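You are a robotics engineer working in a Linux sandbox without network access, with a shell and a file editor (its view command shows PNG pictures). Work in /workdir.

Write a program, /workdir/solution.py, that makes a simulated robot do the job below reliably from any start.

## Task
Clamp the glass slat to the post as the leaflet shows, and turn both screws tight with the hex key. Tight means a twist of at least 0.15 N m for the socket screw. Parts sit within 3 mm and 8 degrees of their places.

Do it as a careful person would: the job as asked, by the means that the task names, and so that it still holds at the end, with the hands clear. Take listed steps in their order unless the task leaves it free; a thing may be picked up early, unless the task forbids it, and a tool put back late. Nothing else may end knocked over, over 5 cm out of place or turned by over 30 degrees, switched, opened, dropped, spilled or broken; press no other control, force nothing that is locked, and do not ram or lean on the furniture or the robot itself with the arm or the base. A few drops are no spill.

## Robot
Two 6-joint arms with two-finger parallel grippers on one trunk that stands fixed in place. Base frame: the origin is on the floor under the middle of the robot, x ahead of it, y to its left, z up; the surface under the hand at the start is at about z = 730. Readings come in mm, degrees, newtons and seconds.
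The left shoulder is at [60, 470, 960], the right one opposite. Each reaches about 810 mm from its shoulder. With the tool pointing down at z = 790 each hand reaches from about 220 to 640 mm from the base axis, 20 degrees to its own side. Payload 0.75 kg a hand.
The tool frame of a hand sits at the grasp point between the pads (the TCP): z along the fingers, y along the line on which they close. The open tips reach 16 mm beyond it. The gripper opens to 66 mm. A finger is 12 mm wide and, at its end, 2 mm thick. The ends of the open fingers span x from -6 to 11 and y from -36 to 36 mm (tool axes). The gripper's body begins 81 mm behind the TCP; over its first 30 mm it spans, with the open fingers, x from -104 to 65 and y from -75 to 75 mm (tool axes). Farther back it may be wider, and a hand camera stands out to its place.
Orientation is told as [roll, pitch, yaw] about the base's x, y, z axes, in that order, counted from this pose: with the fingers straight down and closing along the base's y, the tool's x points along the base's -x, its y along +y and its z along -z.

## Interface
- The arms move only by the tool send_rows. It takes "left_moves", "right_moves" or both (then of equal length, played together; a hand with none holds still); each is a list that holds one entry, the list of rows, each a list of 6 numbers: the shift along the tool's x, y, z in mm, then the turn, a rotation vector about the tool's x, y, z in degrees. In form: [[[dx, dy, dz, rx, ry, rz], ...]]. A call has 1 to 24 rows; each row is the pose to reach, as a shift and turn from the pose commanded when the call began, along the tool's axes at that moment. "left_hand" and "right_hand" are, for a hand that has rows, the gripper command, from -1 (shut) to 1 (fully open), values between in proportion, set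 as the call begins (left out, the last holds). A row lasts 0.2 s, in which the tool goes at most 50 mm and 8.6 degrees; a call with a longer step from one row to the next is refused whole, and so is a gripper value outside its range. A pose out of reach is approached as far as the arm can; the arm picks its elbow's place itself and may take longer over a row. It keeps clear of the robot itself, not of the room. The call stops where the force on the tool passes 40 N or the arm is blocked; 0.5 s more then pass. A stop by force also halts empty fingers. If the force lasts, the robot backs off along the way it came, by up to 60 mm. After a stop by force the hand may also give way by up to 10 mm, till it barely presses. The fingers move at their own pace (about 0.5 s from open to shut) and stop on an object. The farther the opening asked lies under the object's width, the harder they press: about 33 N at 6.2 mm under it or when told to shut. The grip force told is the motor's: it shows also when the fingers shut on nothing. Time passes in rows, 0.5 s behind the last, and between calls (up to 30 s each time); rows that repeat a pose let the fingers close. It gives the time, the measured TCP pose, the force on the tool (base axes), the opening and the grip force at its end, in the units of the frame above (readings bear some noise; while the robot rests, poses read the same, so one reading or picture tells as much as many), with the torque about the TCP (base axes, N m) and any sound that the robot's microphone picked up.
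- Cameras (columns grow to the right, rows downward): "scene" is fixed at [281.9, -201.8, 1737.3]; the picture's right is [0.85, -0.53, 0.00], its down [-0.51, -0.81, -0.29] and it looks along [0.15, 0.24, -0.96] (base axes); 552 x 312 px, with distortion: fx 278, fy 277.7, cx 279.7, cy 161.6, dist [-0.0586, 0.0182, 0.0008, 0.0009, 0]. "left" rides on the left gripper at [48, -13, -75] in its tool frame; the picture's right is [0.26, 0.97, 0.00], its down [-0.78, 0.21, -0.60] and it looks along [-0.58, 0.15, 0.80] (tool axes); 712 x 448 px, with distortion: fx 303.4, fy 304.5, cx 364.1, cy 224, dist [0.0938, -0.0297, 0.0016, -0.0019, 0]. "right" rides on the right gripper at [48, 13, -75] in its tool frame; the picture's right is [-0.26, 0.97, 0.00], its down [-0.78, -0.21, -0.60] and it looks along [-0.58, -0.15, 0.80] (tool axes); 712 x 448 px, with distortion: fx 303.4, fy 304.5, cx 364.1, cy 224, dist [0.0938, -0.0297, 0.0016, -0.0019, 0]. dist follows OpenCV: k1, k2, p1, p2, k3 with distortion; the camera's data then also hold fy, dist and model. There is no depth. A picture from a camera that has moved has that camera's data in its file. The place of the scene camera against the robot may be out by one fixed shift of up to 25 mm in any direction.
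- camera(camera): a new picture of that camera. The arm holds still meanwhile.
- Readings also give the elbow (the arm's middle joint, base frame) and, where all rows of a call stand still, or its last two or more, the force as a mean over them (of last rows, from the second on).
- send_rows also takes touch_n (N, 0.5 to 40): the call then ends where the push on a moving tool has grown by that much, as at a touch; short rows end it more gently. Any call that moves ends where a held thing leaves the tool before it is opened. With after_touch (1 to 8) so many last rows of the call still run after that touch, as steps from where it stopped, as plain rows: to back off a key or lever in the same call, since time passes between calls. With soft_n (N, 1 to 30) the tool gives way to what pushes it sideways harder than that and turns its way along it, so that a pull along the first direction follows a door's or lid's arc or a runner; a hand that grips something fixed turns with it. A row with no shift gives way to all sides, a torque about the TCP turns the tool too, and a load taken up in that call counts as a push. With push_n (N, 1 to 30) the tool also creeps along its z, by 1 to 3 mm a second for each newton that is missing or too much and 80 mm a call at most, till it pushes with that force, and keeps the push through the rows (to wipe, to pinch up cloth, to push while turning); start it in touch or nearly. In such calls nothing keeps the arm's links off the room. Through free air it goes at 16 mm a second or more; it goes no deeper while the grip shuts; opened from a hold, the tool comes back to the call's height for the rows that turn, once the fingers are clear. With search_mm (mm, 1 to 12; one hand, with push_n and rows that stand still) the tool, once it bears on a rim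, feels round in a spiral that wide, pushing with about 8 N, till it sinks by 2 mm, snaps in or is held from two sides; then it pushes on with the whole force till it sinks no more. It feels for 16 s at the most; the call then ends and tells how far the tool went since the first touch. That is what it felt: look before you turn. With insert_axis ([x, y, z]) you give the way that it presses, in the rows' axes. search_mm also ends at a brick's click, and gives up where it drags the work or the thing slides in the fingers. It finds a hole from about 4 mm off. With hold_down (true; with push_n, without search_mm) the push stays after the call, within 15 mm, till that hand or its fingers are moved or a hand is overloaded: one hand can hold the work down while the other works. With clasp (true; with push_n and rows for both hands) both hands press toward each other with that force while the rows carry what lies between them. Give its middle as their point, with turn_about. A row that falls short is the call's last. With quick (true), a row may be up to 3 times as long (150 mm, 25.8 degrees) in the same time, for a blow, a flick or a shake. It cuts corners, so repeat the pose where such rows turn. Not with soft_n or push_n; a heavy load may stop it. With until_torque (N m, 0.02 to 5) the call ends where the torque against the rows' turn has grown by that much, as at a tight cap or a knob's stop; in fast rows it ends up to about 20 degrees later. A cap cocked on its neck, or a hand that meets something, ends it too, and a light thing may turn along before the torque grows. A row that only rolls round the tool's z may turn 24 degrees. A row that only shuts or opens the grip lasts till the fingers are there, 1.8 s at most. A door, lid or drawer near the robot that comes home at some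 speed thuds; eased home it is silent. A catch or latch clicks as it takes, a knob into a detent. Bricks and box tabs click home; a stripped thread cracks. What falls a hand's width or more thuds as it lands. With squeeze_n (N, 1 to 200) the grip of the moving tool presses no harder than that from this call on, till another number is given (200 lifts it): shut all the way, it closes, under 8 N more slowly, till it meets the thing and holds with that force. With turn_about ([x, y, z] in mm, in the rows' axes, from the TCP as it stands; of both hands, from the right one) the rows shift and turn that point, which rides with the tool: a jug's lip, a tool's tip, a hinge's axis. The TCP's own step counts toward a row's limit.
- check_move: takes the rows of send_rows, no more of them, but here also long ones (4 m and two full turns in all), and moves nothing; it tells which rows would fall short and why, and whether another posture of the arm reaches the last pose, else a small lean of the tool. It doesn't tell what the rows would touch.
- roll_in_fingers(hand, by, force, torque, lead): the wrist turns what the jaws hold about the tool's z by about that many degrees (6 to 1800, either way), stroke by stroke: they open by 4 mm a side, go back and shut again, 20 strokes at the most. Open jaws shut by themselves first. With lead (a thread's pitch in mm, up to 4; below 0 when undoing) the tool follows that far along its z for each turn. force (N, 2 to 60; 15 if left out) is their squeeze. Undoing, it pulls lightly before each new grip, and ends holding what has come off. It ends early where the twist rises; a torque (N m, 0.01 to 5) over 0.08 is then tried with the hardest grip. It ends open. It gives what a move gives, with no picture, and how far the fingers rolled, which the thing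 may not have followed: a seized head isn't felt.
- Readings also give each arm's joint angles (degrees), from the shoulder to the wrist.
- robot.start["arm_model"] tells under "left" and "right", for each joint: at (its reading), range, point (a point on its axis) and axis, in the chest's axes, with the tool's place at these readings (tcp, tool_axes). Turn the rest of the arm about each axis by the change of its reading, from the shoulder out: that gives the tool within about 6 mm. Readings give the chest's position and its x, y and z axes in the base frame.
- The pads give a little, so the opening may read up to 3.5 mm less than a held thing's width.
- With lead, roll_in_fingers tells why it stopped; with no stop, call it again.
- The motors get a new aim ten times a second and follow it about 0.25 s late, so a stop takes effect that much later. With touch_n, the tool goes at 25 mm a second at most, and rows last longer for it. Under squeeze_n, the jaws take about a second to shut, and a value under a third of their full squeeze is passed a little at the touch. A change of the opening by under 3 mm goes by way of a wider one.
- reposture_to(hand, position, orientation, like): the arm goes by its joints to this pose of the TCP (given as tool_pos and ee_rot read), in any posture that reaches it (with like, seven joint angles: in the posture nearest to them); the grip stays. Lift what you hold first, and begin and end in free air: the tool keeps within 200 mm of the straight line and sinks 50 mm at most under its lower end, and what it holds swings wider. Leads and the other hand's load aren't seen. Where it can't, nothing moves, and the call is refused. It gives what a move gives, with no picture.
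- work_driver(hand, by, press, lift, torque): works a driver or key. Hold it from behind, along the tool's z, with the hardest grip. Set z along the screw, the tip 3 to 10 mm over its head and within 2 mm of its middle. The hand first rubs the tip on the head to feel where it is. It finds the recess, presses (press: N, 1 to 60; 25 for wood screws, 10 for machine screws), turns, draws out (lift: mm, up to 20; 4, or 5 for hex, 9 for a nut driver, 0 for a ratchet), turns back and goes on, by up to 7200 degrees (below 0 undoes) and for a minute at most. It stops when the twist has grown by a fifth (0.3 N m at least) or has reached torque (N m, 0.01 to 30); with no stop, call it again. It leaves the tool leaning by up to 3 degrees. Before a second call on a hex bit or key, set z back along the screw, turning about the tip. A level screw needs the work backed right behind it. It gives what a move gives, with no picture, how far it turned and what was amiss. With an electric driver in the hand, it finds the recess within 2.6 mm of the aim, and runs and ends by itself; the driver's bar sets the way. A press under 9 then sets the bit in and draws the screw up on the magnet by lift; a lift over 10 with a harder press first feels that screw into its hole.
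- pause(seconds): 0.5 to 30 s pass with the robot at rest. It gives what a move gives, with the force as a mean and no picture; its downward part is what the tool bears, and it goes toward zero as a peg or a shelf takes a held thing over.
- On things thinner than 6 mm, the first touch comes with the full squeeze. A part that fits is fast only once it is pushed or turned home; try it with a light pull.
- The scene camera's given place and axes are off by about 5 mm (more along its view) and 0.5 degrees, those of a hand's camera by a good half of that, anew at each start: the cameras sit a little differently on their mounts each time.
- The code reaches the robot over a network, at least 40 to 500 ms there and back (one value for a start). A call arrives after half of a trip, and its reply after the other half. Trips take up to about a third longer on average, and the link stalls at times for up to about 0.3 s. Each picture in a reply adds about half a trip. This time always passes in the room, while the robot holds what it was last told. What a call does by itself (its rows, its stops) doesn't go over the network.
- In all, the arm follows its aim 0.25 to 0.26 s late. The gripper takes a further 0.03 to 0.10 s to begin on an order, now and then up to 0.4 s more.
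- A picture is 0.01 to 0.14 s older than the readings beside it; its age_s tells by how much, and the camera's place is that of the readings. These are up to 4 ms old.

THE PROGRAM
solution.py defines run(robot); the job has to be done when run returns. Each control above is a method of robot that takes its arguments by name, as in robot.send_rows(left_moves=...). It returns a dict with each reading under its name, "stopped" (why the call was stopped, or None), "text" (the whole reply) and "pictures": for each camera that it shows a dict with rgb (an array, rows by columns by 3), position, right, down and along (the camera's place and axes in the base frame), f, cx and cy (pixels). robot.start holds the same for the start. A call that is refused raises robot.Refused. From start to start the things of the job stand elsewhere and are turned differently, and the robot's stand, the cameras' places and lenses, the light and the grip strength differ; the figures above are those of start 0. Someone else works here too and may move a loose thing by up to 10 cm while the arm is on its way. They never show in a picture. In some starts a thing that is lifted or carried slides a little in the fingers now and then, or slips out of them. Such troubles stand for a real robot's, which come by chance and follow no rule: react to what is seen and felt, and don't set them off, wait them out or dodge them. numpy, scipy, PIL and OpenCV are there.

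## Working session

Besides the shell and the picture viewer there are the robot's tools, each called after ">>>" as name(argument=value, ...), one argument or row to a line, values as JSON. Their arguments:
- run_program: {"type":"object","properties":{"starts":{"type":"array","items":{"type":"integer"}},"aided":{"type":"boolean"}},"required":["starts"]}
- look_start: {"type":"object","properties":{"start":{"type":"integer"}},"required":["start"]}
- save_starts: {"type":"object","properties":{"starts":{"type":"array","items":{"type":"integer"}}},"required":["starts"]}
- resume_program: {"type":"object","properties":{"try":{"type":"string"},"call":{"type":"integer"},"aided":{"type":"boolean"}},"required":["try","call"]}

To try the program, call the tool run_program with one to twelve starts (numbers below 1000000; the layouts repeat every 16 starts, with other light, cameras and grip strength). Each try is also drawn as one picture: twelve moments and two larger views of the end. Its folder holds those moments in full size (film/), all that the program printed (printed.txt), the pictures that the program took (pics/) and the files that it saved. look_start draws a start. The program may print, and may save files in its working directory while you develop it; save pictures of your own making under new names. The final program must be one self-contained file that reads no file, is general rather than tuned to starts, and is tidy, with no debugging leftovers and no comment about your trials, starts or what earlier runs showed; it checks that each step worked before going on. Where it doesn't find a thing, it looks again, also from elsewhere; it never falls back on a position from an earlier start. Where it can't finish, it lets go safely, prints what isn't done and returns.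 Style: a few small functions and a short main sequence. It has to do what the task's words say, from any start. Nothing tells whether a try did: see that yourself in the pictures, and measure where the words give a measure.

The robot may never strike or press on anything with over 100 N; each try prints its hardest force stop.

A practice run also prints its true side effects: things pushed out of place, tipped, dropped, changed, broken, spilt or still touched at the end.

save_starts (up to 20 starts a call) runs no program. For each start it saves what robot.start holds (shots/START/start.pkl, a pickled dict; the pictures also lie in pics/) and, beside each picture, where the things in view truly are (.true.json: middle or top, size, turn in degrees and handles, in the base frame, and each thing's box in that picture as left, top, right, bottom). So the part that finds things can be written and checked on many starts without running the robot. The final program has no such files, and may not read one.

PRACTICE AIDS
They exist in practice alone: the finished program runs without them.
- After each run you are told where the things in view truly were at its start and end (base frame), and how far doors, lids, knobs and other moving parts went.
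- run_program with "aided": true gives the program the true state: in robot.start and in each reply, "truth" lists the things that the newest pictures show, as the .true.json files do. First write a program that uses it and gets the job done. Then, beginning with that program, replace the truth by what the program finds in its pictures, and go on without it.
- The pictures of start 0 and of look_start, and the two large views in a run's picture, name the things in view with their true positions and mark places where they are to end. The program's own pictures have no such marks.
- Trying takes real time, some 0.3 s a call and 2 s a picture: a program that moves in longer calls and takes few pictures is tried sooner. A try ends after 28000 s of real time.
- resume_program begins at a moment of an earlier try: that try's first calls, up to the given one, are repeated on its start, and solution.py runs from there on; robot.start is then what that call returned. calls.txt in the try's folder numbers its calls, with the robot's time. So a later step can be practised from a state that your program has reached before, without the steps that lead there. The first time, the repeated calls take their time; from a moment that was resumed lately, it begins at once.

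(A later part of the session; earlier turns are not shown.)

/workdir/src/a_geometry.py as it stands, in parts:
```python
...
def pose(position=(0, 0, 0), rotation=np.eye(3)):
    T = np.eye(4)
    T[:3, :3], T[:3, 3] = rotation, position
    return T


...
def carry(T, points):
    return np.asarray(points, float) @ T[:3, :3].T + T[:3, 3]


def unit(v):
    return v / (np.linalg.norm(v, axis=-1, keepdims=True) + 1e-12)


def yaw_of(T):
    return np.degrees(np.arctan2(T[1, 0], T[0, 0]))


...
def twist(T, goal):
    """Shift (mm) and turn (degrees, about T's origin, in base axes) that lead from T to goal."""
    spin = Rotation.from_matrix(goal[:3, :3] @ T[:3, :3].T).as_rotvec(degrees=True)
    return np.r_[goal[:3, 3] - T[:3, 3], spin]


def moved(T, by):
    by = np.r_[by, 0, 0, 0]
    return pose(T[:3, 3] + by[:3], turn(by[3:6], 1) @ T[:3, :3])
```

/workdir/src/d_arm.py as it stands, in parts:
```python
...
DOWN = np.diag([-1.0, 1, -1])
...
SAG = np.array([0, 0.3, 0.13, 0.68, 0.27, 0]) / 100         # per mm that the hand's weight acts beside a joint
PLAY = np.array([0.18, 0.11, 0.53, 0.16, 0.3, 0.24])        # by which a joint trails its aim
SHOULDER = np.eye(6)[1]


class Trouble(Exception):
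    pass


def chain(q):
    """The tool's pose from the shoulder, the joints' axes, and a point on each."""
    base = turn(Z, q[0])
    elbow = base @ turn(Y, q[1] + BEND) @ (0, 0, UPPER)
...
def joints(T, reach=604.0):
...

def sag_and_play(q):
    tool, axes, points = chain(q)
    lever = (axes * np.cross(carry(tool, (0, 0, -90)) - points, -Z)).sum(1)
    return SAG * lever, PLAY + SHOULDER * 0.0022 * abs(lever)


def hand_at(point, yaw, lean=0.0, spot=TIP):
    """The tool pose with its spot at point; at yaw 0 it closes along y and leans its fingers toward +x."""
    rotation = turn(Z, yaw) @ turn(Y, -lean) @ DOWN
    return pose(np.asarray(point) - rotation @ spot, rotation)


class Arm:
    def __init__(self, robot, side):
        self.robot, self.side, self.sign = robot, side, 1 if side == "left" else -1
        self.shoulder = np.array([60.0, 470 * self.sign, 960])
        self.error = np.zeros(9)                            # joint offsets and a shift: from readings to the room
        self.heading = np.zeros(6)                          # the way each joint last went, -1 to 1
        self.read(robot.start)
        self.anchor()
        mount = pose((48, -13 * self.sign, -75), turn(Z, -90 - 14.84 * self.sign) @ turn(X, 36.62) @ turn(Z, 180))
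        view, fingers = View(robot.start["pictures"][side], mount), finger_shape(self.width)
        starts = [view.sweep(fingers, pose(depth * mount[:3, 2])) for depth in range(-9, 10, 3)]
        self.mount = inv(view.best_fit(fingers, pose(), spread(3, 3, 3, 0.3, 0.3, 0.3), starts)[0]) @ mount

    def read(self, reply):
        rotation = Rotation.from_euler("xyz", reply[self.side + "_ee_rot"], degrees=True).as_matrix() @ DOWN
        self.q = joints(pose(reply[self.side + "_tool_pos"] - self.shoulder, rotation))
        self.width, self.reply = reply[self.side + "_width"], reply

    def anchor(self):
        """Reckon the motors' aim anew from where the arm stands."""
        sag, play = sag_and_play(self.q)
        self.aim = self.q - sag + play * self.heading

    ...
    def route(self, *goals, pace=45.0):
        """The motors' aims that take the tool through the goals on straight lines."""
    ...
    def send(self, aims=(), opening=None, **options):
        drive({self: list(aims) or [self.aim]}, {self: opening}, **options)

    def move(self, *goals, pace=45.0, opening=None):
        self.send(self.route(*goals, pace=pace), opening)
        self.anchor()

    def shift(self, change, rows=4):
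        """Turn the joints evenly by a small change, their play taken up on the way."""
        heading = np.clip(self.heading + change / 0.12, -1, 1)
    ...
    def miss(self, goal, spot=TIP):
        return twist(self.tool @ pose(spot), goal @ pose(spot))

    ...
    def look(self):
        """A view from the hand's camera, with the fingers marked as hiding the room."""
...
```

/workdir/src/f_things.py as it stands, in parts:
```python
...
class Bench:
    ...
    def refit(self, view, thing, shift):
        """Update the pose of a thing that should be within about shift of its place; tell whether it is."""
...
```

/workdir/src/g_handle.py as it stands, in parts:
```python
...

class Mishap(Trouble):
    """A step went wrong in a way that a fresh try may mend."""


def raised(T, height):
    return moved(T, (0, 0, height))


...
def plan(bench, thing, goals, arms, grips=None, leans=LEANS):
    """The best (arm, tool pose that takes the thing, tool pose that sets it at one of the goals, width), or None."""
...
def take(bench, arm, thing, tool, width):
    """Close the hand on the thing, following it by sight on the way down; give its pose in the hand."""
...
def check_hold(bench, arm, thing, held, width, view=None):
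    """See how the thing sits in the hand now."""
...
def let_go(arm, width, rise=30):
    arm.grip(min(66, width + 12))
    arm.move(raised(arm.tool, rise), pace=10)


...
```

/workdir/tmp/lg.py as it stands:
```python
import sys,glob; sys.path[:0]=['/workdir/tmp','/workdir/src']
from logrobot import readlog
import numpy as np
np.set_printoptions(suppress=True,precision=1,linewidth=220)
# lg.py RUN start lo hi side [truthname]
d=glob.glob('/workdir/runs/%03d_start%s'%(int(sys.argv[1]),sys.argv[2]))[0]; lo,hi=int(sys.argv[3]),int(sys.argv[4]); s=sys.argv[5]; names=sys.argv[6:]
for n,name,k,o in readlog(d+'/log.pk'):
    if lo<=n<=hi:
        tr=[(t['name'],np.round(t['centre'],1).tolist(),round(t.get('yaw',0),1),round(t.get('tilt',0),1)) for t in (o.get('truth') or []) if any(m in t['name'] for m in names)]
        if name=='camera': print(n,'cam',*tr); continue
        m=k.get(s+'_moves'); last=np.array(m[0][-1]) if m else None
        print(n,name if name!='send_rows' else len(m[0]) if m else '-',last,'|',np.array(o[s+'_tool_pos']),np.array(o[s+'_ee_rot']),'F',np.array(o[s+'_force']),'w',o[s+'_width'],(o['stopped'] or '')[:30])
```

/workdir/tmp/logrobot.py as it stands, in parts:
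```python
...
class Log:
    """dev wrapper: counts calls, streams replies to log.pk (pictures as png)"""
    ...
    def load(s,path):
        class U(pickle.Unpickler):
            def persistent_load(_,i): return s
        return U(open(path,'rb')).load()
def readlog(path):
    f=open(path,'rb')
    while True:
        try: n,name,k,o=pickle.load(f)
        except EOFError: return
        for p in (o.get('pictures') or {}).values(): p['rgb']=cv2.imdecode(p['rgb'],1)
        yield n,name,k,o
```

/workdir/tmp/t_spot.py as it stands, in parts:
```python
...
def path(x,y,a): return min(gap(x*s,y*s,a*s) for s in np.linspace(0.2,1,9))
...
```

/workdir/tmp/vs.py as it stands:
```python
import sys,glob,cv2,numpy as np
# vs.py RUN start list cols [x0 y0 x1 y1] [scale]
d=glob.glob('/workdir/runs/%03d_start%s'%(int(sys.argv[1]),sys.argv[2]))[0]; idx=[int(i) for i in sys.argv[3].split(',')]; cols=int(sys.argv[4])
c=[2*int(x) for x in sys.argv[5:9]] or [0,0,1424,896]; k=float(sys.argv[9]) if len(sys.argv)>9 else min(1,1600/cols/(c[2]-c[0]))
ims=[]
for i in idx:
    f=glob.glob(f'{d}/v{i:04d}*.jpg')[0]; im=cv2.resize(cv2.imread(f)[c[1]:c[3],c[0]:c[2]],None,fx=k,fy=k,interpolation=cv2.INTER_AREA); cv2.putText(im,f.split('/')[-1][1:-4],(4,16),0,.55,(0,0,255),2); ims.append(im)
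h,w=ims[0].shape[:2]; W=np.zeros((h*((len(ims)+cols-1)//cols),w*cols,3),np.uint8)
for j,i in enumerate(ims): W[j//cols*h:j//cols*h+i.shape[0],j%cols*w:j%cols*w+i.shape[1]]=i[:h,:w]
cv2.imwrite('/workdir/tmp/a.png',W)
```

```bash
cd /workdir; cat > tmp/an13.py <<'E'
import sys,glob; sys.path[:0]=['/workdir/tmp','/workdir/src']
from logrobot import readlog
from d_arm import *
np.set_printoptions(suppress=True,precision=1,linewidth=220)
def tp(o,s): return pose(np.array(o[s+'_tool_pos'])-(60,470 if s=='left' else -470,960),Rotation.from_euler('xyz',o[s+'_ee_rot'],degrees=True).as_matrix()@DOWN)
for st,lo,hi in ((3,203,210),(12,187,192),(6,126,131)):
    d=f'runs/015_start{st}'; C=None; s='right'
    print('start',st)
    for n,name,k,o in readlog(d+'/log.pk'):
        if n==0: C=tp(o,s); continue
        if name!='send_rows' or s+'_moves' not in k: continue
        rows=np.array(k[s+'_moves'][0]); C0=C; C=C@moved(pose(),rows[-1])
        if o['stopped'] and n<lo: print('stop earlier',n)
        if lo<=n<=hi:
            M=tp(o,s)
            print(n,'cmd-meas',twist(M,C)[:3],'lag',np.round(joints(C)-joints(M),2).tolist(),'F',o[s+'_force'],o[s+'_moment'])
            if n==hi:
                print(o['text'][:600])
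                for r in rows[:6]: print('    ',twist(C0,C0@moved(pose(),r)), 'vs end meas',twist(M,C0@moved(pose(),r))[:3])
E
python tmp/an13.py
```

```text
start 3
204 cmd-meas [-1.  -4.2 -5.5] lag [-0.2, -0.04, 1.1, 0.05, -0.21, 0.02] F [2.0, 2.1, 1.4] [0.1, -0.09, -0.01]
205 cmd-meas [-1.5 -4.  -7.8] lag [-0.12, -0.19, 1.9, -0.02, -1.25, -0.2] F [2.4, 2.9, 2.6] [-0.17, 0.06, 0.03]
206 cmd-meas [ 3.4  4.9 19.3] lag [0.05, -2.1, 0.56, 0.05, -0.51, -0.25] F [1.4, 1.8, -3.9] [0.13, -0.08, -0.06]
207 cmd-meas [ 2.8  5.2 22.3] lag [0.12, -2.54, 0.86, 0.01, -0.56, -0.16] F [5.3, 5.9, -4.0] [0.05, -0.04, -0.05]
208 cmd-meas [ 2.9  5.3 22.1] lag [0.1, -2.55, 0.95, 0.09, -0.69, -0.22] F [7.7, 8.7, -1.1] [-0.1, -0.03, -0.03]
209 cmd-meas [ 9.  11.5 52. ] lag [0.11, -5.01, 0.13, -0.16, -0.32, 0.42] F [4.8, 5.7, -6.7] [0.14, -0.13, -0.02]
210 cmd-meas [ 223.3 -386.6   47. ] lag [-42.1, -13.49, 17.67, -7.43, -14.94, 49.63] F [-8.9, -11.0, -4.2] [0.11, -0.16, -0.01]
time: 411.0
left_tool_pos: [329.4, 477.7, 1016.8]
left_ee_rot: [-1.9, -2.1, -19.4]
left_force: [0.3, 0.6, -0.2]
left_moment: [-0.01, 0.03, -0.01]
left_width: 65.7
left_grasp_force: 0.0
left_joint angles: [-3.5, -17.0, 0.0, 116.2, 2.6, 79.7, -23.5]
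left_elbow: [29.1, 470.0, 1262.9]
right_tool_pos: [423.9, -10.9, 786.4]
right_ee_rot: [5.4, -2.9, 92.5]
right_force: [-8.9, -11.0, -4.2]
right_moment: [0.11, -0.16, -0.01]
right_width: 39.9
right_grasp_force: 27.2
right_joint angles: [49.6, 63.9, 0.0, 36.3, 6.0, 81.4, -44.1]
right_elbow: [250.2, -246.2, 1037.4]
right joints allow a turn about the too
     [-1.2 -1.8 25.3 -0.  -0.  -0. ] vs end meas [12.7 18.2 63.6]
     [-2.4 -3.6 50.6 -0.  -0.1 -0.1] vs end meas [11.4 16.4 88.9]
     [-3.7 -5.5 75.9 -0.1 -0.1 -0.1] vs end meas [ 10.1  14.6 114.1]
     [ -6.1  -8.2 100.6  -0.1  -0.2  -0.2] vs end meas [  7.7  11.8 138.9]
     [-11.  -13.6 123.9  -0.2  -0.2  -0.2] vs end meas [  2.9   6.4 162.2]
     [  4.9 -41.2 117.1  -0.6   0.1  -6.3] vs end meas [ 18.7 -21.2 155.4]
start 12
187 cmd-meas [-2.2 -3.4 -9.2] lag [-0.09, 0.64, 0.67, 0.14, -0.41, 0.22] F [1.2, 2.7, 3.8] [-0.13, 0.19, 0.02]
189 cmd-meas [-1.7 -3.1 -8.2] lag [-0.11, 0.87, 0.03, 0.14, 0.13, 0.03] F [2.0, 3.5, 2.0] [-0.16, 0.12, -0.04]
190 cmd-meas [-1.7 -3.  -6.9] lag [-0.12, 0.53, 0.43, 0.21, -0.24, -0.03] F [-4.6, -3.4, 5.6] [0.06, -0.43, -0.04]
191 cmd-meas [ 6.3  8.5 31.2] lag [-0.01, -3.26, -0.12, 0.13, -0.28, 0.15] F [1.0, 0.8, -10.9] [0.14, -0.03, -0.04]
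192 cmd-meas [ 256.1 -442.7   44.4] lag [-56.04, 2.14, -13.32, 0.57, 2.99, -150.32] F [-3.9, -2.5, -5.7] [0.16, -0.07, -0.01]
time: 389.6
left_tool_pos: [317.0, 495.0, 1009.4]
left_ee_rot: [2.6, 4.0, -21.9]
left_force: [2.9, 0.8, 1.9]
left_moment: [-0.04, 0.21, 0.02]
left_width: 65.9
left_grasp_force: 0.1
left_joint angles: [-2.5, -16.4, 0.0, 117.3, -4.1, 81.8, -23.9]
left_elbow: [32.4, 469.8, 1263.6]
right_tool_pos: [371.4, -56.1, 801.7]
right_ee_rot: [-6.4, -5.2, -100.2]
right_force: [-3.9, -2.5, -5.7]
right_moment: [0.16, -0.07, -0.01]
right_width: 39.8
right_grasp_force: 33.3
right_joint angles: [51.8, 49.1, 0.0, 62.8, 3.4, 75.7, 151.2]
right_elbow: [225.6, -262.9, 1112.3]
right joints allow a turn about the tool
     [-1.3 -1.4 28.7  0.1  0.   0.2] vs end meas [14.5 18.8 44.3]
     [-2.7 -3.  57.3  0.1  0.1  0.4] vs end meas [13.1 17.3 72.8]
     [-4.1 -4.6 85.8  0.2  0.1  0.7] vs end meas [ 11.7  15.6 101.4]
     [ -5.5  -6.3 114.3   0.2   0.1   0.9] vs end meas [ 10.3  13.9 129.9]
     [  8.1 -34.  107.4   0.1  -0.1   6.1] vs end meas [ 23.9 -13.8 123. ]
     [ 21.8 -59.1 106.3   0.4  -0.7  11.2] vs end meas [ 37.6 -38.8 121.8]
start 6
126 cmd-meas [-2.1 -4.2 -4.7] lag [-0.11, 0.16, 0.64, 0.2, 0.16, -0.09] F [1.3, 3.0, 1.2] [0.12, -0.12, -0.03]
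127 cmd-meas [ 3.4  4.4 12.4] lag [-0.06, -1.11, -0.29, 0.01, -0.09, 0.02] F [-4.3, -6.0, -1.6] [0.06, -0.14, 0.01]
128 cmd-meas [ 3.2  5.1 14.7] lag [-0.01, -1.32, -0.32, 0.01, -0.02, 0.12] F [3.6, 5.5, -2.4] [-0.18, 0.06, 0.01]
129 cmd-meas [ 3.1  5.1 14.5] lag [-0.03, -1.28, -0.35, 0.11, 0.01, 0.05] F [6.3, 9.6, 0.0] [-0.31, 0.33, 0.02]
130 cmd-meas [ 7.1 11.9 42.9] lag [0.06, -3.97, -0.74, -0.09, 0.45, -0.15] F [2.7, 3.7, -13.2] [0.22, -0.04, 0.01]
131 cmd-meas [ 239.3 -333.7   94.6] lag [-43.99, -11.65, 3.6, 1.06, 1.48, -147.96] F [2.1, 3.5, -3.7] [-0.07, -0.01, 0.03]
time: 262.2
left_tool_pos: [328.7, 481.2, 1006.1]
left_ee_rot: [1.7, 0.4, -21.0]
left_force: [-1.5, -1.3, -1.5]
left_moment: [0.06, -0.13, -0.02]
left_width: 66.3
left_grasp_force: 0.1
left_joint angles: [-1.1, -16.1, 0.0, 117.4, -1.8, 78.5, -21.7]
left_elbow: [31.9, 468.7, 1266.6]
right_tool_pos: [359.7, -7.6, 786.5]
right_ee_rot: [1.2, -5.0, -101.5]
right_force: [2.1, 3.5, -3.7]
right_moment: [-0.07, -0.01, 0.03]
right_width: 39.7
right_grasp_force: 26.4
right_joint angles: [58.1, 55.6, 0.0, 52.9, -2.9, 75.7, 160.3]
right_elbow: [206.8, -229.5, 1081.4]
right joints allow a turn about the too
     [-0.9 -1.7 25.5 -0.  -0.  -0.1] vs end meas [10.4 16.7 53.8]
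     [-1.8 -3.4 50.9 -0.  -0.1 -0.2] vs end meas [ 9.5 15.  79.3]
     [-2.7 -5.1 76.4 -0.  -0.1 -0.4] vs end meas [  8.5  13.2 104.7]
     [ -3.7  -6.9 101.8  -0.   -0.1  -0.5] vs end meas [  7.6  11.5 130.2]
     [ -4.7  -8.7 127.2  -0.   -0.1  -0.7] vs end meas [  6.5   9.7 155.5]
     [  8.4 -29.4 120.6  -0.9  -0.    5.1] vs end meas [ 19.6 -11.1 148.9]
```

```bash
cd /workdir; grep -E "^(20[7-9]|21[0-7]) " runs/015_start3/calls.txt | tr '\n' ';'; echo; grep -E "^(19[0-7]) " runs/015_start12/calls.txt | tr '\n' ';'; echo; grep -E "^(129|13[0-2]) " runs/015_start6/calls.txt| tr '\n' ';'; python - <<'E'
import sys; sys.path[:0]=['/workdir/tmp','/workdir/src']
from logrobot import readlog
for n,name,k,o in readlog('runs/015_start3/log.pk'):
    if n in (210,213): print(n,{a:b for a,b in o.items() if a not in('text','pictures','truth') and not a.startswith('left')}); print(o['text'][600:])
E
python tmp/vs.py 15 12 188,193,205,184 2
```

```text
207 406.5 s send_rows;208 408.0 s send_rows;209 409.5 s send_rows;210 411.0 s send_rows;211 411.2 s camera;212 417.0 s send_rows;213 421.8 s send_rows;214 423.4 s send_rows;215 424.9 s send_rows;216 426.5 s send_rows;217 428.3 s send_rows;
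190 386.5 s send_rows;191 388.0 s send_rows;192 389.6 s send_rows;193 389.7 s camera;194 395.5 s send_rows;195 401.0 s send_rows;196 406.4 s send_rows;197 410.3 s send_rows;
129 259.1 s send_rows;130 260.6 s send_rows;131 262.2 s send_rows;132 262.5 s camera;210 {'stopped': 'stopped in row 4 (right hand): the arm was blocked; the commanded pose is now the measured one', 'time': 411.0, 'right_tool_pos': [423.9, -10.9, 786.4], 'right_ee_rot': [5.4, -2.9, 92.5], 'right_force': [-8.9, -11.0, -4.2], 'right_moment': [0.11, -0.16, -0.01], 'right_width': 39.9, 'right_grasp_force': 27.2, 'right_joint angles': [49.6, 63.9, 0.0, 36.3, 6.0, 81.4, -44.1], 'right_elbow': [250.2, -246.2, 1037.4], "right joints allow a turn about the tool's z of": [220.0, -130.0], 'chest position': [0.2, -0.0, 960.1], 'chest axes': [[1.0, 0.0, -0.0001], [0.0, 1.0, 0.0], [0.0001, 0.0, 1.0]], 'stops so far': 1, 'stopped in row 4 (right hand)': 'the arm was blocked; the commanded pose is now the measured one'}
l's z of: [220.0, -130.0]
chest position: [0.2, -0.0, 960.1]
chest axes: [[1.0, 0.0, -0.0001], [0.0, 1.0, 0.0], [0.0001, 0.0, 1.0]]
stops so far: 1
stopped in row 4 (right hand): the arm was blocked; the commanded pose is now the measured one
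213 {'stopped': 'stopped in row 21 (right hand): the arm was blocked (hand on something outside); the commanded pose is now the measured one', 'time': 421.8, 'right_tool_pos': [504.3, -162.3, 775.9], 'right_ee_rot': [3.0, -1.9, 55.8], 'right_force': [-4.8, -3.4, -2.4], 'right_moment': [0.01, -0.22, 0.16], 'right_width': 41.9, 'right_grasp_force': 26.8, 'right_joint angles': [33.4, 50.2, 0.0, 65.8, 3.9, 63.5, -24.2], 'right_elbow': [285.3, -318.7, 1108.2], "right joints allow a turn about the tool's z of": [200.0, -150.0], 'chest position': [0.2, -0.1, 960.1], 'chest axes': [[1.0, 0.0, -0.0001], [0.0, 1.0, 0.0001], [0.0001, -0.0001, 1.0]], 'stops so far': 2, 'stopped in row 21 (right hand)': 'the arm was blocked (hand on something outside); the commanded pose is now the measured one'}
's z of: [200.0, -150.0]
chest position: [0.2, -0.1, 960.1]
chest axes: [[1.0, 0.0, -0.0001], [0.0, 1.0, 0.0001], [0.0001, -0.0001, 1.0]]
stops so far: 2
stopped in row 21 (right hand): the arm was blocked (hand on something outside); the commanded pose is now the measured one
```

View /workdir/tmp/a.png

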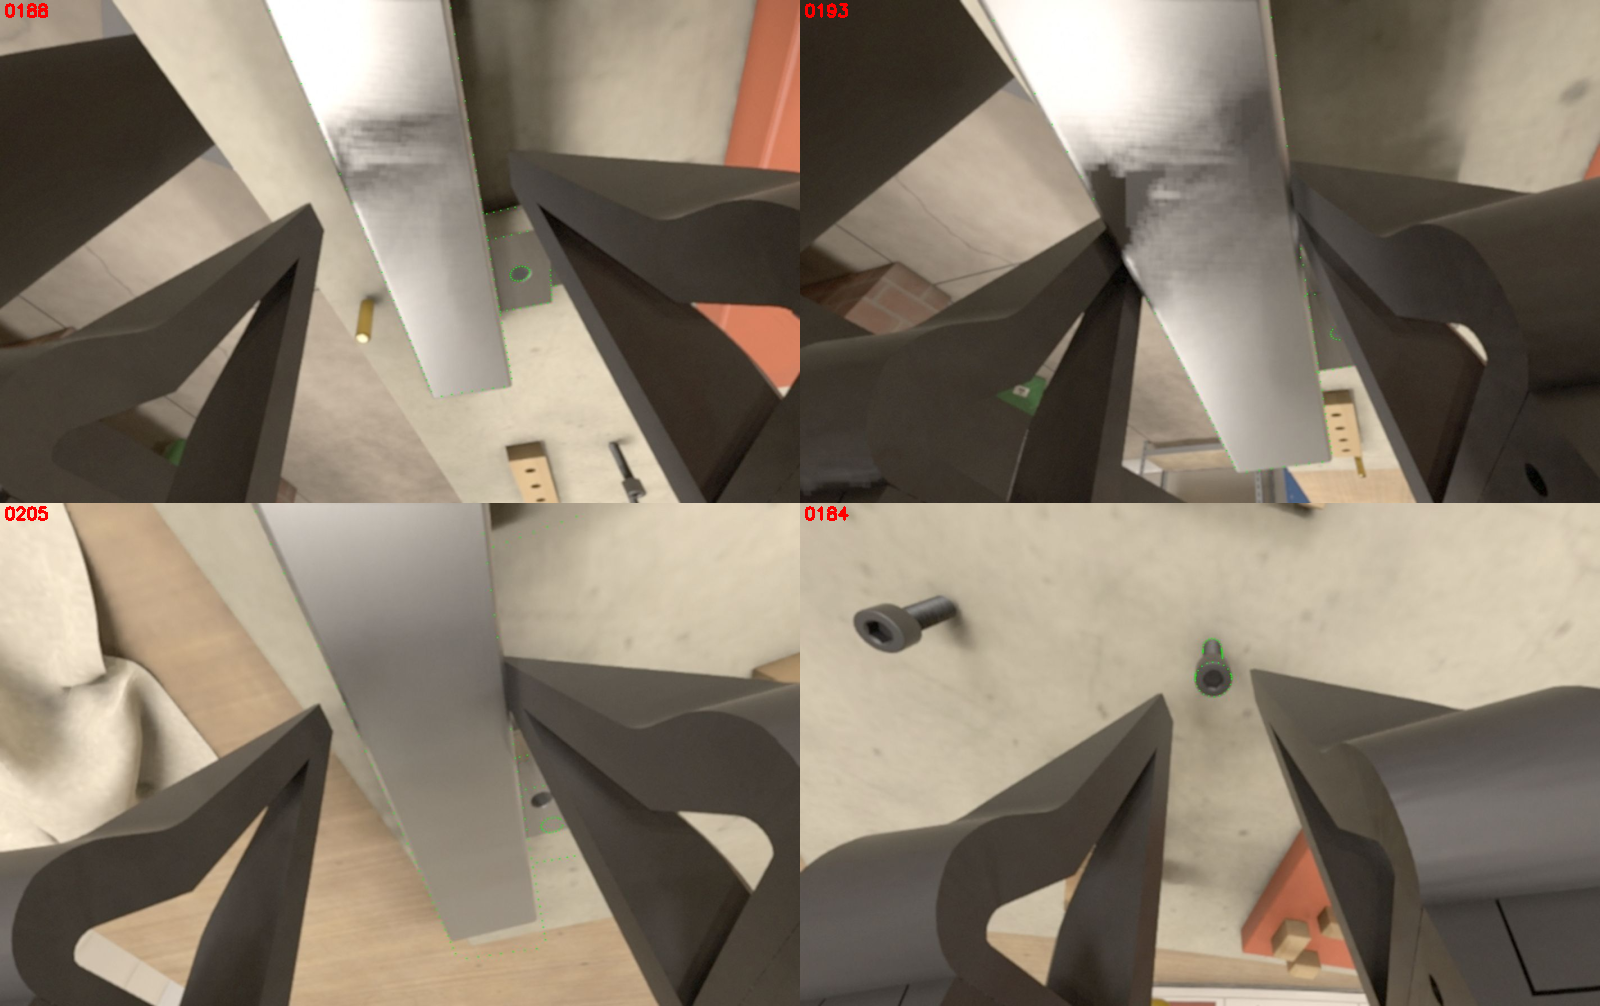

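```bash
cd /workdir
python - <<'E'
import re
p='/workdir/src/d_arm.py'; s=open(p).read()
s=s.replace('''SHOULDER = np.eye(6)[1]
''','''GIVE = np.array([0, 0.05, 0.05, 0.14, 0.1, 0]) / 100        # the same for each newton of a load
SHOULDER = np.eye(6)[1]
''')
s=s.replace('''class Trouble(Exception):
    pass
''','''class Trouble(Exception):
    """The job cannot go on."""


class Mishap(Trouble):
    """A step went wrong in a way that a fresh try may mend."""
''')
s=s.replace('''def sag_and_play(q):
    tool, axes, points = chain(q)
    lever = (axes * np.cross(carry(tool, (0, 0, -90)) - points, -Z)).sum(1)
    return SAG * lever, PLAY + SHOULDER * 0.0022 * abs(lever)
''','''def sag_and_play(q, load):
    tool, axes, points = chain(q)
    lever, reach = ((axes * np.cross(carry(tool, (0, 0, z)) - points, -Z)).sum(1) for z in (-90, 10))
    return SAG * lever + GIVE * load * reach, PLAY + SHOULDER * 0.0022 * abs(lever) + 0.3 * GIVE * load * abs(reach)
''')
s=s.replace('sag_and_play(self.q)','sag_and_play(self.q, self.load)').replace('sag_and_play(q)\n','sag_and_play(q, self.load)\n')
s=s.replace('''        self.read(robot.start)
''','''        self.load = 0.0                                     # the weight in the hand, N
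        self.read(robot.start)
''')
s=s.replace('''        self.send(self.route(*goals, pace=pace), opening)
        self.anchor()
''','''        self.send(self.route(*goals, pace=pace), opening)
        self.anchor()
        if self.reply["stopped"]:
            raise Mishap(self.reply["stopped"])
''')
open(p,'w').write(s)
p='/workdir/src/g_handle.py'; s=open(p).read()
s=s.replace('''class Mishap(Trouble):
    """A step went wrong in a way that a fresh try may mend."""


''','')
open(p,'w').write(s)
E
cat > solution.py <<'E'
import sys,time; sys.path[:0]=['/workdir/tmp','/workdir/src']
from h_job import *
from logrobot import Log
def run(robot):
    robot=Log(robot,167); b=robot.load('/workdir/runs/015_start12/state_0167_found.pkl')
    for a in b.arms: a.load=0
    arm=b.right; t=b.post
    _,first,last,w=plan(b,t,[t.place],[arm])
    held=take(b,arm,t,first,w)
    s=arm.tool; arm.load=5
    def go(T,pace,name):
        arm.move(T,pace=pace); dbg(name,pace,arm.miss(T),arm.reply['right_force'])
    for h in (25,25,60,100,70,50,70,90): go(raised(s,h),7,f'h{h}')
    held=check_hold(b,arm,t,held,w)
    for d,p in (((-60,-80,90),20),((-120,-160,90),20),((-120,-160,130),15),((-120,-160,90),15),((0,0,90),20),((0,-150,90,0,0,45),20),((0,0,90),30),((0,0,130),15),((0,0,60),15),((0,0,20),8),((0,0,6),4),((0,0,0),3),((0,0,-3),3)):
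        go(moved(s,d),p,str(d))
    held=check_hold(b,arm,t,held,w)
    arm.load=0; go(s,5,'unload')
    let_go(arm,w); b.refit(arm.look(),t,3)
E
```

```text
(no output)
```

>>> resume_program(
  try="015_start12",
  call=167,
  aided=true,
)

```text
start 12: the program crashed; ended at 362 s after 11 calls; force stops 0; side effects: glass post is still touched; picture: runs/016_start12/film.png
truly, at the start (base frame, mm): clamp post middle [413.0, -38.0, 762.0], turned 86.0 degrees; glass slat middle [458.0, 125.0, 758.0], turned 0.0 degrees; safety pin middle [333.0, -111.0, 754.0], turned -5.0 degrees; rubber pad middle [388.0, 225.0, 753.0], turned -90.0 degrees; clamp cover middle [716.0, 206.0, 749.0], turned 80.0 degrees; safety pin middle [397.0, -442.0, 754.0], turned 96.0 degrees; rubber pad middle [458.0, 225.0, 753.0], turned -90.0 degrees; clamp cover middle [685.0, 304.0, 751.0], turned 63.0 degrees; socket screw middle [467.0, -417.0, 759.0], turned 28.0 degrees; socket screw middle [364.0, -306.0, 759.0], turned -176.0 degrees; cream job board middle [513.0, -90.0, 758.0], turned -90.0 degrees; hex key middle [573.0, -340.0, 796.0], turned -90.0 degrees; clamping jig middle [583.0, -90.0, 759.0], turned -90.0 degrees
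truly, at the end (base frame, mm): clamp post middle [408.0, -45.0, 764.0], turned 86.0 degrees; glass slat middle [458.0, 125.0, 758.0], turned 0.0 degrees; rubber pad middle [388.0, 225.0, 753.0], turned -90.0 degrees; clamp cover middle [716.0, 206.0, 749.0], turned 80.0 degrees; rubber pad middle [458.0, 225.0, 753.0], turned -90.0 degrees; clamp cover middle [685.0, 304.0, 751.0], turned 63.0 degrees; socket screw middle [467.0, -417.0, 759.0], turned 28.0 degrees; cream job board middle [513.0, -90.0, 758.0], turned -90.0 degrees; clamping jig middle [583.0, -90.0, 759.0], turned -90.0 degrees; hex key middle [573.0, -340.0, 796.0], turned -92.0 degrees
Traceback (most recent call last):
  File "solution.py", line 13, in run
    for h in (25,25,60,100,70,50,70,90): go(raised(s,h),7,f'h{h}')
                                         ~~^^^^^^^^^^^^^^^^^^^^^^^
  File "solution.py", line 12, in go
    arm.move(T,pace=pace); dbg(name,pace,arm.miss(T),arm.reply['right_force'])
    ~~~~~~~~^^^^^^^^^^^^^
  File "/workdir/src/d_arm.py", line 120, in move
    raise Mishap(self.reply["stopped"])
d_arm.Mishap: stopped in row 3 (right hand): the arm was blocked; the commanded pose is now the measured one
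```

```bash
cd /workdir; cat runs/016_start12/dbg.txt | cut -c1-150; python tmp/lg.py 16 12 172 180 right post; cat runs/016_start12/calls.txt | tail -5; python - <<'E'
import sys; sys.path[:0]=['/workdir/tmp','/workdir/src']
from logrobot import readlog
import numpy as np
for n,name,k,o in readlog('runs/016_start12/log.pk'):
    if n>=177 and name=='send_rows': print(n,np.round(k['right_moves'][0],1).tolist(),o['right_joint angles'])
E
```

```text
[170] refit post 0.63 [-0.3 -0.7  0.3  0.1  0.  -0.1]
[172] refit post 0.64 [-0.29  0.59  0.18 -0.08  0.15  0.02]
[175] take post [ 0.2  -0.56  0.64  0.06  0.   -0.09]
[176]   width 39.6 40
[177] h25 7 [ 1.75  1.77 16.6   1.11 -0.86 -0.25] [8.1, 8.2, -16.3]
[178]   ! send_rows stopped in row 3 (right hand): the arm was blocked; the commanded pose is now the measured one | right joints allow a turn about t
172 cam ('clamp post', [413.0, -38.0, 762.0], 86.0, 0)
173 3 [-1.8  7.4 -1.3 -0.7  0.2  0.3] | [382.  -37.1 803.5] [ 3.3 -1.7 79. ] F [1.3 2.4 0.8] w 58.3 
174 4 [-2.3 -2.3 30.8  0.3 -0.3  0.2] | [381.1 -36.3 776.7] [ 3.2 -1.7 78.9] F [-0.3 -0.5  3.5] w 58.3 
175 3 [-3.5 -3.4 -0.4  0.5 -0.6 -0.3] | [382.6 -34.8 773.3] [ 3.1 -1.6 79.2] F [-5.4 -6.9  2.9] w 58.3 
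176 3 [0. 0. 0. 0. 0. 0.] | [383.  -34.3 773.3] [ 3.  -1.8 79.2] F [ -8.3 -10.9   0.5] w 39.6 
177 5 [-16.8  -2.8 -71.1   2.1  -4.3  -0.7] | [381.2 -35.7 781.7] [ 3.7 -0.6 79.6] F [  8.1   8.2 -16.3] w 39.6 
178 3 [ 4.8  2.5 -9.8  0.1 -0.1  0.5] | [377.4 -40.5 776.4] [ 4.1  0.4 79.5] F [-1.2 -1.  -3.6] w 39.6 stopped in row 3 (right hand):
174 355.8 s send_rows
175 357.1 s send_rows
176 358.6 s send_rows
177 360.2 s send_rows
178 361.5 s send_rows
177 [[-9.3, -2.6, -25.9, 1.1, -2.1, -0.3], [-17.4, -4.6, -52.2, 2.1, -4.2, -0.6], [-17.2, -4.0, -58.5, 2.1, -4.3, -0.6], [-17.0, -3.4, -64.8, 2.1, -4.3, -0.7], [-16.8, -2.8, -71.1, 2.1, -4.3, -0.7]] [52.2, 50.9, 0.0, 63.1, 3.8, 67.3, -28.9]
178 [[4.9, 2.4, -0.1, -0.3, 0.5, 0.2], [5.6, 2.8, -4.2, -0.2, 0.3, 0.4], [4.8, 2.5, -9.8, 0.1, -0.1, 0.5]] [52.2, 50.9, 0.0, 64.2, 3.8, 67.2, -28.8]
```

```bash
cd /workdir; cat > solution.py <<'E'
import sys,time; sys.path[:0]=['/workdir/tmp','/workdir/src']
from h_job import *
from logrobot import Log
def run(robot):
    robot=Log(robot,176); b=robot.load('/workdir/runs/015_start12/state_0167_found.pkl')
    for a in b.arms: a.load=0; a.read(robot.start); a.anchor()
    arm=b.right
    def j(name,change,rows):
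        arm.send([arm.aim+np.array(change,float)*(r+1)/rows for r in range(rows)])
        dbg(name,rows,'tool',arm.tool[:3,3],'lag',np.round(arm.aim-arm.q,2).tolist(),'q',np.round(arm.q[1:3],2).tolist(),arm.reply['right_force'])
    j('up',[0,-3,-.5,0,0,0],2)
    for i in range(9): j('up',[0,-.8,0,0,0.8,0],1)
    j('still',[0]*6,8)
    for i in range(6): j('down',[0,1,0,0,-1,0],1)
    for i in range(5): j('up',[0,-1,0,0,1,0],1)
    j('up',[0,-1,0,0,1,0],8)
    j('side',[-6,0,0,0,0,0],12)
    j('in',[0,-8,16,0,-8,0],12)
    j('in',[0,-8,16,0,-8,0],12)
    j('up',[0,-3,0,0,3,0],8)
    j('down',[0,6,0,0,-6,0],8)
E
```

```text
(no output)
```

>>> resume_program(
  try="016_start12",
  call=176,
  aided=true,
)

```text
start 12: the program ran to its end; ended at 396 s after 28 calls; force stops 0; side effects: glass post is still touched; picture: runs/017_start12/film.png
truly, at the start (base frame, mm): clamp post middle [413.0, -38.0, 762.0], turned 86.0 degrees; glass slat middle [458.0, 125.0, 758.0], turned 0.0 degrees; safety pin middle [333.0, -111.0, 754.0], turned -5.0 degrees; rubber pad middle [388.0, 225.0, 753.0], turned -90.0 degrees; clamp cover middle [716.0, 206.0, 749.0], turned 80.0 degrees; safety pin middle [397.0, -442.0, 754.0], turned 96.0 degrees; rubber pad middle [458.0, 225.0, 753.0], turned -90.0 degrees; clamp cover middle [685.0, 304.0, 751.0], turned 63.0 degrees; socket screw middle [467.0, -417.0, 759.0], turned 28.0 degrees; socket screw middle [364.0, -306.0, 759.0], turned -176.0 degrees; cream job board middle [513.0, -90.0, 758.0], turned -90.0 degrees; hex key middle [573.0, -340.0, 796.0], turned -90.0 degrees; clamping jig middle [583.0, -90.0, 759.0], turned -90.0 degrees
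truly, at the end (base frame, mm): clamp post middle [385.0, -155.0, 766.0], turned 79.0 degrees; glass slat middle [458.0, 125.0, 758.0], turned 0.0 degrees; safety pin middle [333.0, -111.0, 754.0], turned -5.0 degrees; rubber pad middle [388.0, 225.0, 753.0], turned -90.0 degrees; clamp cover middle [716.0, 206.0, 749.0], turned 80.0 degrees; rubber pad middle [458.0, 225.0, 753.0], turned -90.0 degrees; clamp cover middle [685.0, 304.0, 751.0], turned 63.0 degrees; socket screw middle [467.0, -417.0, 759.0], turned 28.0 degrees; cream job board middle [513.0, -90.0, 758.0], turned -90.0 degrees; clamping jig middle [583.0, -90.0, 759.0], turned -90.0 degrees; hex key middle [573.0, -340.0, 796.0], turned -92.0 degrees
```

```bash
cd /workdir; cat runs/017_start12/dbg.txt | cut -c1-150
```

```text
[177] up 2 tool [394.  -40.9 772.5] lag [-0.16, -3.29, -1.29, -0.02, 0.21, 0.2] q [51.18, 64.17] [3.0, 1.5, -9.9]
[178] up 1 tool [394.1 -40.8 773. ] lag [-0.19, -4.03, -1.29, 0.08, 1.01, 0.13] q [51.12, 64.18] [9.5, 11.3, -12.4]
[179] up 1 tool [392.2 -42.9 773.4] lag [-0.15, -4.76, -1.36, -0.09, 1.03, 0.21] q [51.05, 64.24] [9.4, 11.7, -12.2]
[180] up 1 tool [391.  -44.5 773.9] lag [-0.15, -5.52, -1.33, -0.11, 1.19, 0.19] q [51.01, 64.22] [11.5, 13.9, -14.2]
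[181] up 1 tool [388.9 -47.  774.3] lag [-0.17, -6.26, -1.38, -0.07, 1.08, 0.2] q [50.95, 64.27] [10.3, 13.2, -15.8]
[182] up 1 tool [387.4 -48.9 775.1] lag [-0.17, -7.07, -1.21, -0.08, 0.92, 0.15] q [50.96, 64.1] [13.0, 15.7, -17.6]
[183]   ! send_rows stopped in row 1 (right hand): the arm was blocked; the commanded pose is now the measured one | right joints allow a turn about t
[183] up 1 tool [385.7 -50.7 775.3] lag [-0.18, -0.32, -0.88, -0.12, 0.32, 0.24] q [50.82, 64.35] [-0.8, -1.6, -4.3]
[184] up 1 tool [385.6 -51.  775.3] lag [-0.15, -1.16, -0.8, -0.16, 0.95, 0.27] q [50.86, 64.28] [1.4, 2.6, -5.5]
[185] up 1 tool [384.2 -53.1 775.9] lag [-0.16, -1.93, -0.77, -0.08, 0.92, 0.27] q [50.83, 64.24] [2.3, 2.5, -6.4]
[186] up 1 tool [383.2 -55.1 776. ] lag [-0.12, -2.77, -0.7, -0.04, 1.02, 0.34] q [50.87, 64.18] [3.6, 5.9, -9.4]
[187] still 8 tool [382.6 -55.8 776.7] lag [-0.13, -2.68, -0.76, -0.03, 0.76, 0.31] q [50.78, 64.23] [4.2, 4.9, -9.1]
[188] down 1 tool [383.6 -53.8 776.6] lag [-0.19, -1.7, -0.69, -0.02, 0.31, 0.19] q [50.81, 64.16] [2.5, 2.7, -6.7]
[189] down 1 tool [385.9 -51.3 776.2] lag [-0.13, -0.73, -0.68, -0.1, 0.29, 0.36] q [50.83, 64.15] [3.1, 4.6, -4.6]
[190] down 1 tool [386.8 -50.2 773.2] lag [-0.15, 0.05, -0.84, -0.04, 0.18, 0.26] q [51.06, 64.32] [-1.8, -1.7, -0.8]
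[191] down 1 tool [388.1 -48.7 771.2] lag [-0.17, 0.74, -0.65, 0.08, -0.28, -0.07] q [51.36, 64.12] [-9.7, -12.4, 8.7]
[192] down 1 tool [389.7 -46.7 771.1] lag [-0.15, 1.6, -0.35, 0.02, -0.9, 0.0] q [51.51, 63.83] [-10.8, -12.9, 20.0]
[193] down 1 tool [392.1 -43.9 770.6] lag [-0.13, 2.43, -0.11, -0.01, -1.08, 0.08] q [51.67, 63.59] [-12.2, -14.6, 23.9]
[194] up 1 tool [392.3 -43.7 770.7] lag [-0.11, 1.45, -0.12, -0.06, 0.0, 0.13] q [51.66, 63.6] [-7.2, -7.8, 16.2]
[195] up 1 tool [392.  -44.2 770.8] lag [-0.12, 0.34, 0.11, 0.01, 0.55, 0.26] q [51.76, 63.36] [-7.6, -6.5, 3.7]
[196] up 1 tool [390.9 -45.9 770.9] lag [-0.12, -0.64, 0.08, 0.09, 1.0, 0.59] q [51.74, 63.39] [3.3, 5.2, 0.1]
[197] up 1 tool [388.7 -49.  771.2] lag [-0.16, -1.62, 0.07, 0.23, 0.93, 0.53] q [51.73, 63.4] [6.3, 8.6, -3.1]
[198] up 1 tool [386.1 -52.1 771.8] lag [-0.14, -2.5, -0.09, 0.13, 0.88, 0.52] q [51.6, 63.56] [7.3, 9.1, -5.6]
[199] up 8 tool [382.  -56.6 774. ] lag [-0.16, -3.05, -0.62, 0.08, 0.59, 0.31] q [51.16, 64.09] [8.5, 10.3, -12.0]
[200] side 12 tool [416.6 -88.3 774.5] lag [-0.84, -2.75, -1.12, -0.44, 0.7, 1.05] q [50.85, 64.6] [2.6, 7.4, -9.9]
[201] in 12 tool [ 393.8 -121.4  775.6] lag [-0.09, -3.45, 0.47, -0.53, -0.51, 0.77] q [43.56, 79.01] [9.2, 9.4, -10.2]
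[202] in 12 tool [ 359.1 -157.6  777.6] lag [-0.05, -3.19, 0.52, -0.6, -0.31, 0.76] q [35.29, 94.95] [6.6, 6.7, -10.3]
[203] up 8 tool [ 357.4 -159.9  800.9] lag [-0.06, -2.66, -0.49, -0.44, 0.76, 0.66] q [31.76, 95.97] [6.6, 7.2, -11.4]
[204] down 8 tool [ 363.4 -153.5  775.7] lag [-0.06, 0.13, -0.45, -0.51, 0.02, 0.83] q [34.97, 95.92] [1.3, 1.2, -1.0]
```

```bash
cd /workdir; cat > tmp/tq.py <<'E'
import sys,glob; sys.path[:0]=['/workdir/tmp','/workdir/src']
from logrobot import readlog
from d_arm import *
np.set_printoptions(suppress=True,precision=2,linewidth=220)
def tp(o,s): return pose(np.array(o[s+'_tool_pos'])-(60,470 if s=='left' else -470,960),Rotation.from_euler('xyz',o[s+'_ee_rot'],degrees=True).as_matrix()@DOWN)
d=glob.glob('/workdir/runs/%03d_start%s'%(int(sys.argv[1]),sys.argv[2]))[0]; lo,hi=int(sys.argv[3]),int(sys.argv[4]); s=sys.argv[5]; q0=None
for n,name,k,o in readlog(d+'/log.pk'):
    if s+'_tool_pos' not in o or name=='camera': continue
    T=tp(o,s); q=joints(T); _,ax,pt=chain(q)
    tau=(ax*(np.cross((T[:3,3]-pt)/1000,o[s+'_force'])+o[s+'_moment'])).sum(1)
    if lo<=n<=hi: print(n,'z',round(T[2,3]+960,1),'lever',round(np.hypot(*T[:2,3])),'dq',(q-q0)[1:3] if q0 is not None else '','tau',tau[[0,1,2,4]],(o.get('stopped') or '')[:12])
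    q0=q
E
python tmp/tq.py 17 12 176 204 right; echo; python tmp/tq.py 15 12 185 194 right; echo; python tmp/tq.py 15 3 204 210 right;  python tmp/tq.py 15 6 127 134 right
```

```text
176 z 773.1 lever 544 dq  tau [-0.03 -1.47 -0.44  0.39] 
177 z 773.9 lever 544 dq [-0.04 -0.1 ] tau [-0.8   5.    1.89 -0.41] 
178 z 774.4 lever 544 dq [-0.06  0.  ] tau [-0.51  3.82 -1.63 -3.11] 
179 z 774.8 lever 541 dq [-0.07  0.07] tau [-0.34  3.46 -1.98 -3.37] 
180 z 775.3 lever 539 dq [-0.04 -0.02] tau [-0.52  3.92 -2.49 -4.05] 
181 z 775.7 lever 536 dq [-0.06  0.05] tau [-0.24  4.95 -1.71 -3.87] 
182 z 776.5 lever 534 dq [ 0.02 -0.18] tau [-0.6   5.2  -2.47 -4.68] 
183 z 776.7 lever 531 dq [-0.14  0.25] tau [-0.14  2.78  1.87  0.48] stopped in r
184 z 776.7 lever 531 dq [ 0.04 -0.07] tau [ 0.23  1.88 -0.02 -1.14] 
185 z 777.3 lever 528 dq [-0.03 -0.04] tau [-0.21  2.22  0.   -1.31] 
186 z 777.4 lever 526 dq [ 0.04 -0.06] tau [ 0.31  3.23 -0.29 -1.97] 
187 z 778.1 lever 525 dq [-0.09  0.05] tau [-0.22  3.43  0.04 -1.62] 
188 z 778.0 lever 527 dq [ 0.03 -0.07] tau [-0.22  3.02  0.69 -0.67] 
189 z 777.6 lever 531 dq [ 0.03 -0.01] tau [ 0.15  1.6  -0.44 -0.99] 
190 z 774.6 lever 532 dq [0.22 0.17] tau [0.17 1.19 1.33 0.79] 
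191 z 772.5 lever 534 dq [ 0.31 -0.19] tau [ 0.16 -1.48  3.09  3.41] 
192 z 772.5 lever 537 dq [ 0.14 -0.3 ] tau [ 0.49 -7.09  0.71  3.98] 
193 z 772.0 lever 541 dq [ 0.17 -0.24] tau [ 0.56 -8.84  0.31  4.37] 
194 z 772.1 lever 541 dq [-0.02  0.01] tau [ 0.55 -7.09 -1.21  1.84] 
195 z 772.2 lever 540 dq [ 0.11 -0.24] tau [ 1.15 -0.81  1.55  1.31] 
196 z 772.3 lever 538 dq [-0.02  0.03] tau [ 0.31 -1.93 -2.75 -1.95] 
197 z 772.5 lever 534 dq [-0.01  0.01] tau [ 0.13 -1.   -3.32 -2.81] 
198 z 773.2 lever 530 dq [-0.13  0.16] tau [-0.18  0.26 -2.89 -2.93] 
199 z 775.3 lever 524 dq [-0.44  0.53] tau [-0.32  3.64 -1.5  -3.06] 
200 z 775.9 lever 523 dq [-0.3   0.51] tau [ 1.74  3.91  0.21 -1.52] 
201 z 776.6 lever 483 dq [-7.3  14.41] tau [-0.19  2.68 -2.19 -2.65] 
202 z 778.1 lever 433 dq [-8.26 15.94] tau [-0.13  2.92 -1.35 -1.88] 
203 z 801.4 lever 430 dq [-3.53  1.02] tau [-0.06  3.15 -1.41 -2.33] 
204 z 776.1 lever 439 dq [ 3.21 -0.05] tau [-0.11  0.45 -0.14 -0.03] 

185 z 838.2 lever 539 dq [ 17.19 -37.53] tau [-0.13  1.56  3.59  2.31] 
187 z 805.5 lever 537 dq [2.01 2.82] tau [ 0.37 -2.26 -1.74 -0.35] 
189 z 773.0 lever 537 dq [3.12 0.7 ] tau [ 0.23 -1.62 -1.67 -0.6 ] 
190 z 771.7 lever 536 dq [ 0.34 -0.4 ] tau [ 0.84 -2.28  0.03  0.79] 
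191 z 786.1 lever 533 dq [-0.87 -1.3 ] tau [-0.21  5.46  2.37 -0.45] 
192 z 801.7 lever 518 dq [-0.21 -2.48] tau [0.83 3.48 2.62 0.55] stopped in r
194 z 799.2 lever 480 dq [-8.11 16.18] tau [-0.52  3.21 -1.01 -2.04] 

204 z 803.2 lever 605 dq [ 0.18 -0.01] tau [-0.17 -1.43 -1.28 -0.73] 
205 z 767.1 lever 601 dq [2.21 2.6 ] tau [-0.02 -2.12 -1.64 -0.61] 
206 z 765.5 lever 602 dq [-0.13  0.58] tau [-0.05  1.75  0.42 -0.55] 
207 z 771.6 lever 604 dq [-0.44 -0.29] tau [-0.35  0.86 -0.95 -1.59] 
208 z 771.8 lever 604 dq [ 0.02 -0.09] tau [-0.42 -1.47 -2.71 -2.25] 
209 z 772.7 lever 596 dq [-0.15  0.03] tau [-0.16  2.4  -0.17 -1.63] 
210 z 786.4 lever 586 dq [ 0.31 -3.35] tau [0.07 4.73 4.59 2.61] stopped in r
127 z 767.4 lever 563 dq [-0.03 -0.08] tau [0.21 2.19 2.62 1.35] 
128 z 769.4 lever 565 dq [-0.02 -0.35] tau [-0.01  0.29 -1.17 -1.12] 
129 z 769.6 lever 565 dq [-0.03  0.03] tau [-0.02 -1.75 -3.12 -1.86] 
130 z 771.9 lever 559 dq [-0.15 -0.18] tau [-0.13  6.31  2.05 -1.15] 
131 z 786.5 lever 551 dq [-0.   -2.84] tau [ 0.11  1.38 -0.15 -0.81] stopped in r
133 z 779.2 lever 514 dq [-8.89 19.06] tau [ 0.4   2.3  -2.26 -2.61] 
134 z 777.9 lever 516 dq [-0.76  1.73] tau [9.33 4.29 6.39 3.41] 
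```

```bash
cd /workdir; cat > solution.py <<'E'
import sys,time; sys.path[:0]=['/workdir/tmp','/workdir/src']
from h_job import *
from logrobot import Log
def run(robot):
    robot=Log(robot,204); b=robot.load('/workdir/runs/015_start12/state_0167_found.pkl')
    for a in b.arms: a.load=0; a.read(robot.start); a.heading=np.array([0,1.,-1,0,-1,0]); a.anchor()
    arm=b.right
    def show(name,q0): dbg(name,'lever',round(np.hypot(*(arm.tool[:2,3]-arm.shoulder[:2]))),'z',round(arm.tool[2,3],1),'dq',np.round((arm.q-q0)[1:3],2).tolist(),'lag',np.round((arm.aim-arm.q)[[1,2,4]],2).tolist(),arm.reply['right_force'],arm.reply['right_moment'])
    def go(name,T,pace=8):
        q0=arm.q; arm.send(arm.route(T,pace=pace)); show(name,q0)
    yaw=yaw_of(arm.tool@pose(rotation=DOWN)); d=unit((arm.tool[:3,3]-arm.shoulder)*(1,1,0))
    at=lambda r,z: hand_at(arm.shoulder*(1,1,0)+d*r+(0,0,z),yaw)
    go('up',at(430,830)); go('in',at(380,830))
    for z in (860,830,860,830): go('z',at(380,z))
    for r in range(430,600,20):
        go('out',at(r,830)); 
        if arm.tool[2,3]<815: break
        go('  up',at(r,850),5); go('  down',at(r,830),5)
    go('back',at(400,840),5)
E
```

```text
(no output)
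```

>>> resume_program(
  try="017_start12",
  call=204,
  aided=true,
)

```text
start 12: the program ran to its end; ended at 448 s after 34 calls; force stops 1, the hardest at 40 N; side effects: glass post is still touched; picture: runs/018_start12/film.png
truly, at the start (base frame, mm): clamp post middle [413.0, -38.0, 762.0], turned 86.0 degrees; glass slat middle [458.0, 125.0, 758.0], turned 0.0 degrees; safety pin middle [333.0, -111.0, 754.0], turned -5.0 degrees; rubber pad middle [388.0, 225.0, 753.0], turned -90.0 degrees; clamp cover middle [716.0, 206.0, 749.0], turned 80.0 degrees; safety pin middle [397.0, -442.0, 754.0], turned 96.0 degrees; rubber pad middle [458.0, 225.0, 753.0], turned -90.0 degrees; clamp cover middle [685.0, 304.0, 751.0], turned 63.0 degrees; socket screw middle [467.0, -417.0, 759.0], turned 28.0 degrees; socket screw middle [364.0, -306.0, 759.0], turned -176.0 degrees; cream job board middle [513.0, -90.0, 758.0], turned -90.0 degrees; hex key middle [573.0, -340.0, 796.0], turned -90.0 degrees; clamping jig middle [583.0, -90.0, 759.0], turned -90.0 degrees
truly, at the end (base frame, mm): clamp post middle [473.0, -59.0, 791.0], turned 79.0 degrees; glass slat middle [458.0, 125.0, 758.0], turned 0.0 degrees; rubber pad middle [388.0, 225.0, 753.0], turned -90.0 degrees; clamp cover middle [716.0, 206.0, 749.0], turned 80.0 degrees; rubber pad middle [458.0, 225.0, 753.0], turned -90.0 degrees; clamp cover middle [685.0, 304.0, 751.0], turned 63.0 degrees; cream job board middle [513.0, -90.0, 758.0], turned -90.0 degrees; clamping jig middle [583.0, -90.0, 759.0], turned -90.0 degrees; hex key middle [573.0, -340.0, 796.0], turned -92.0 degrees; leaflet middle [869.0, -127.0, 863.0], turned -79.0 degrees
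```

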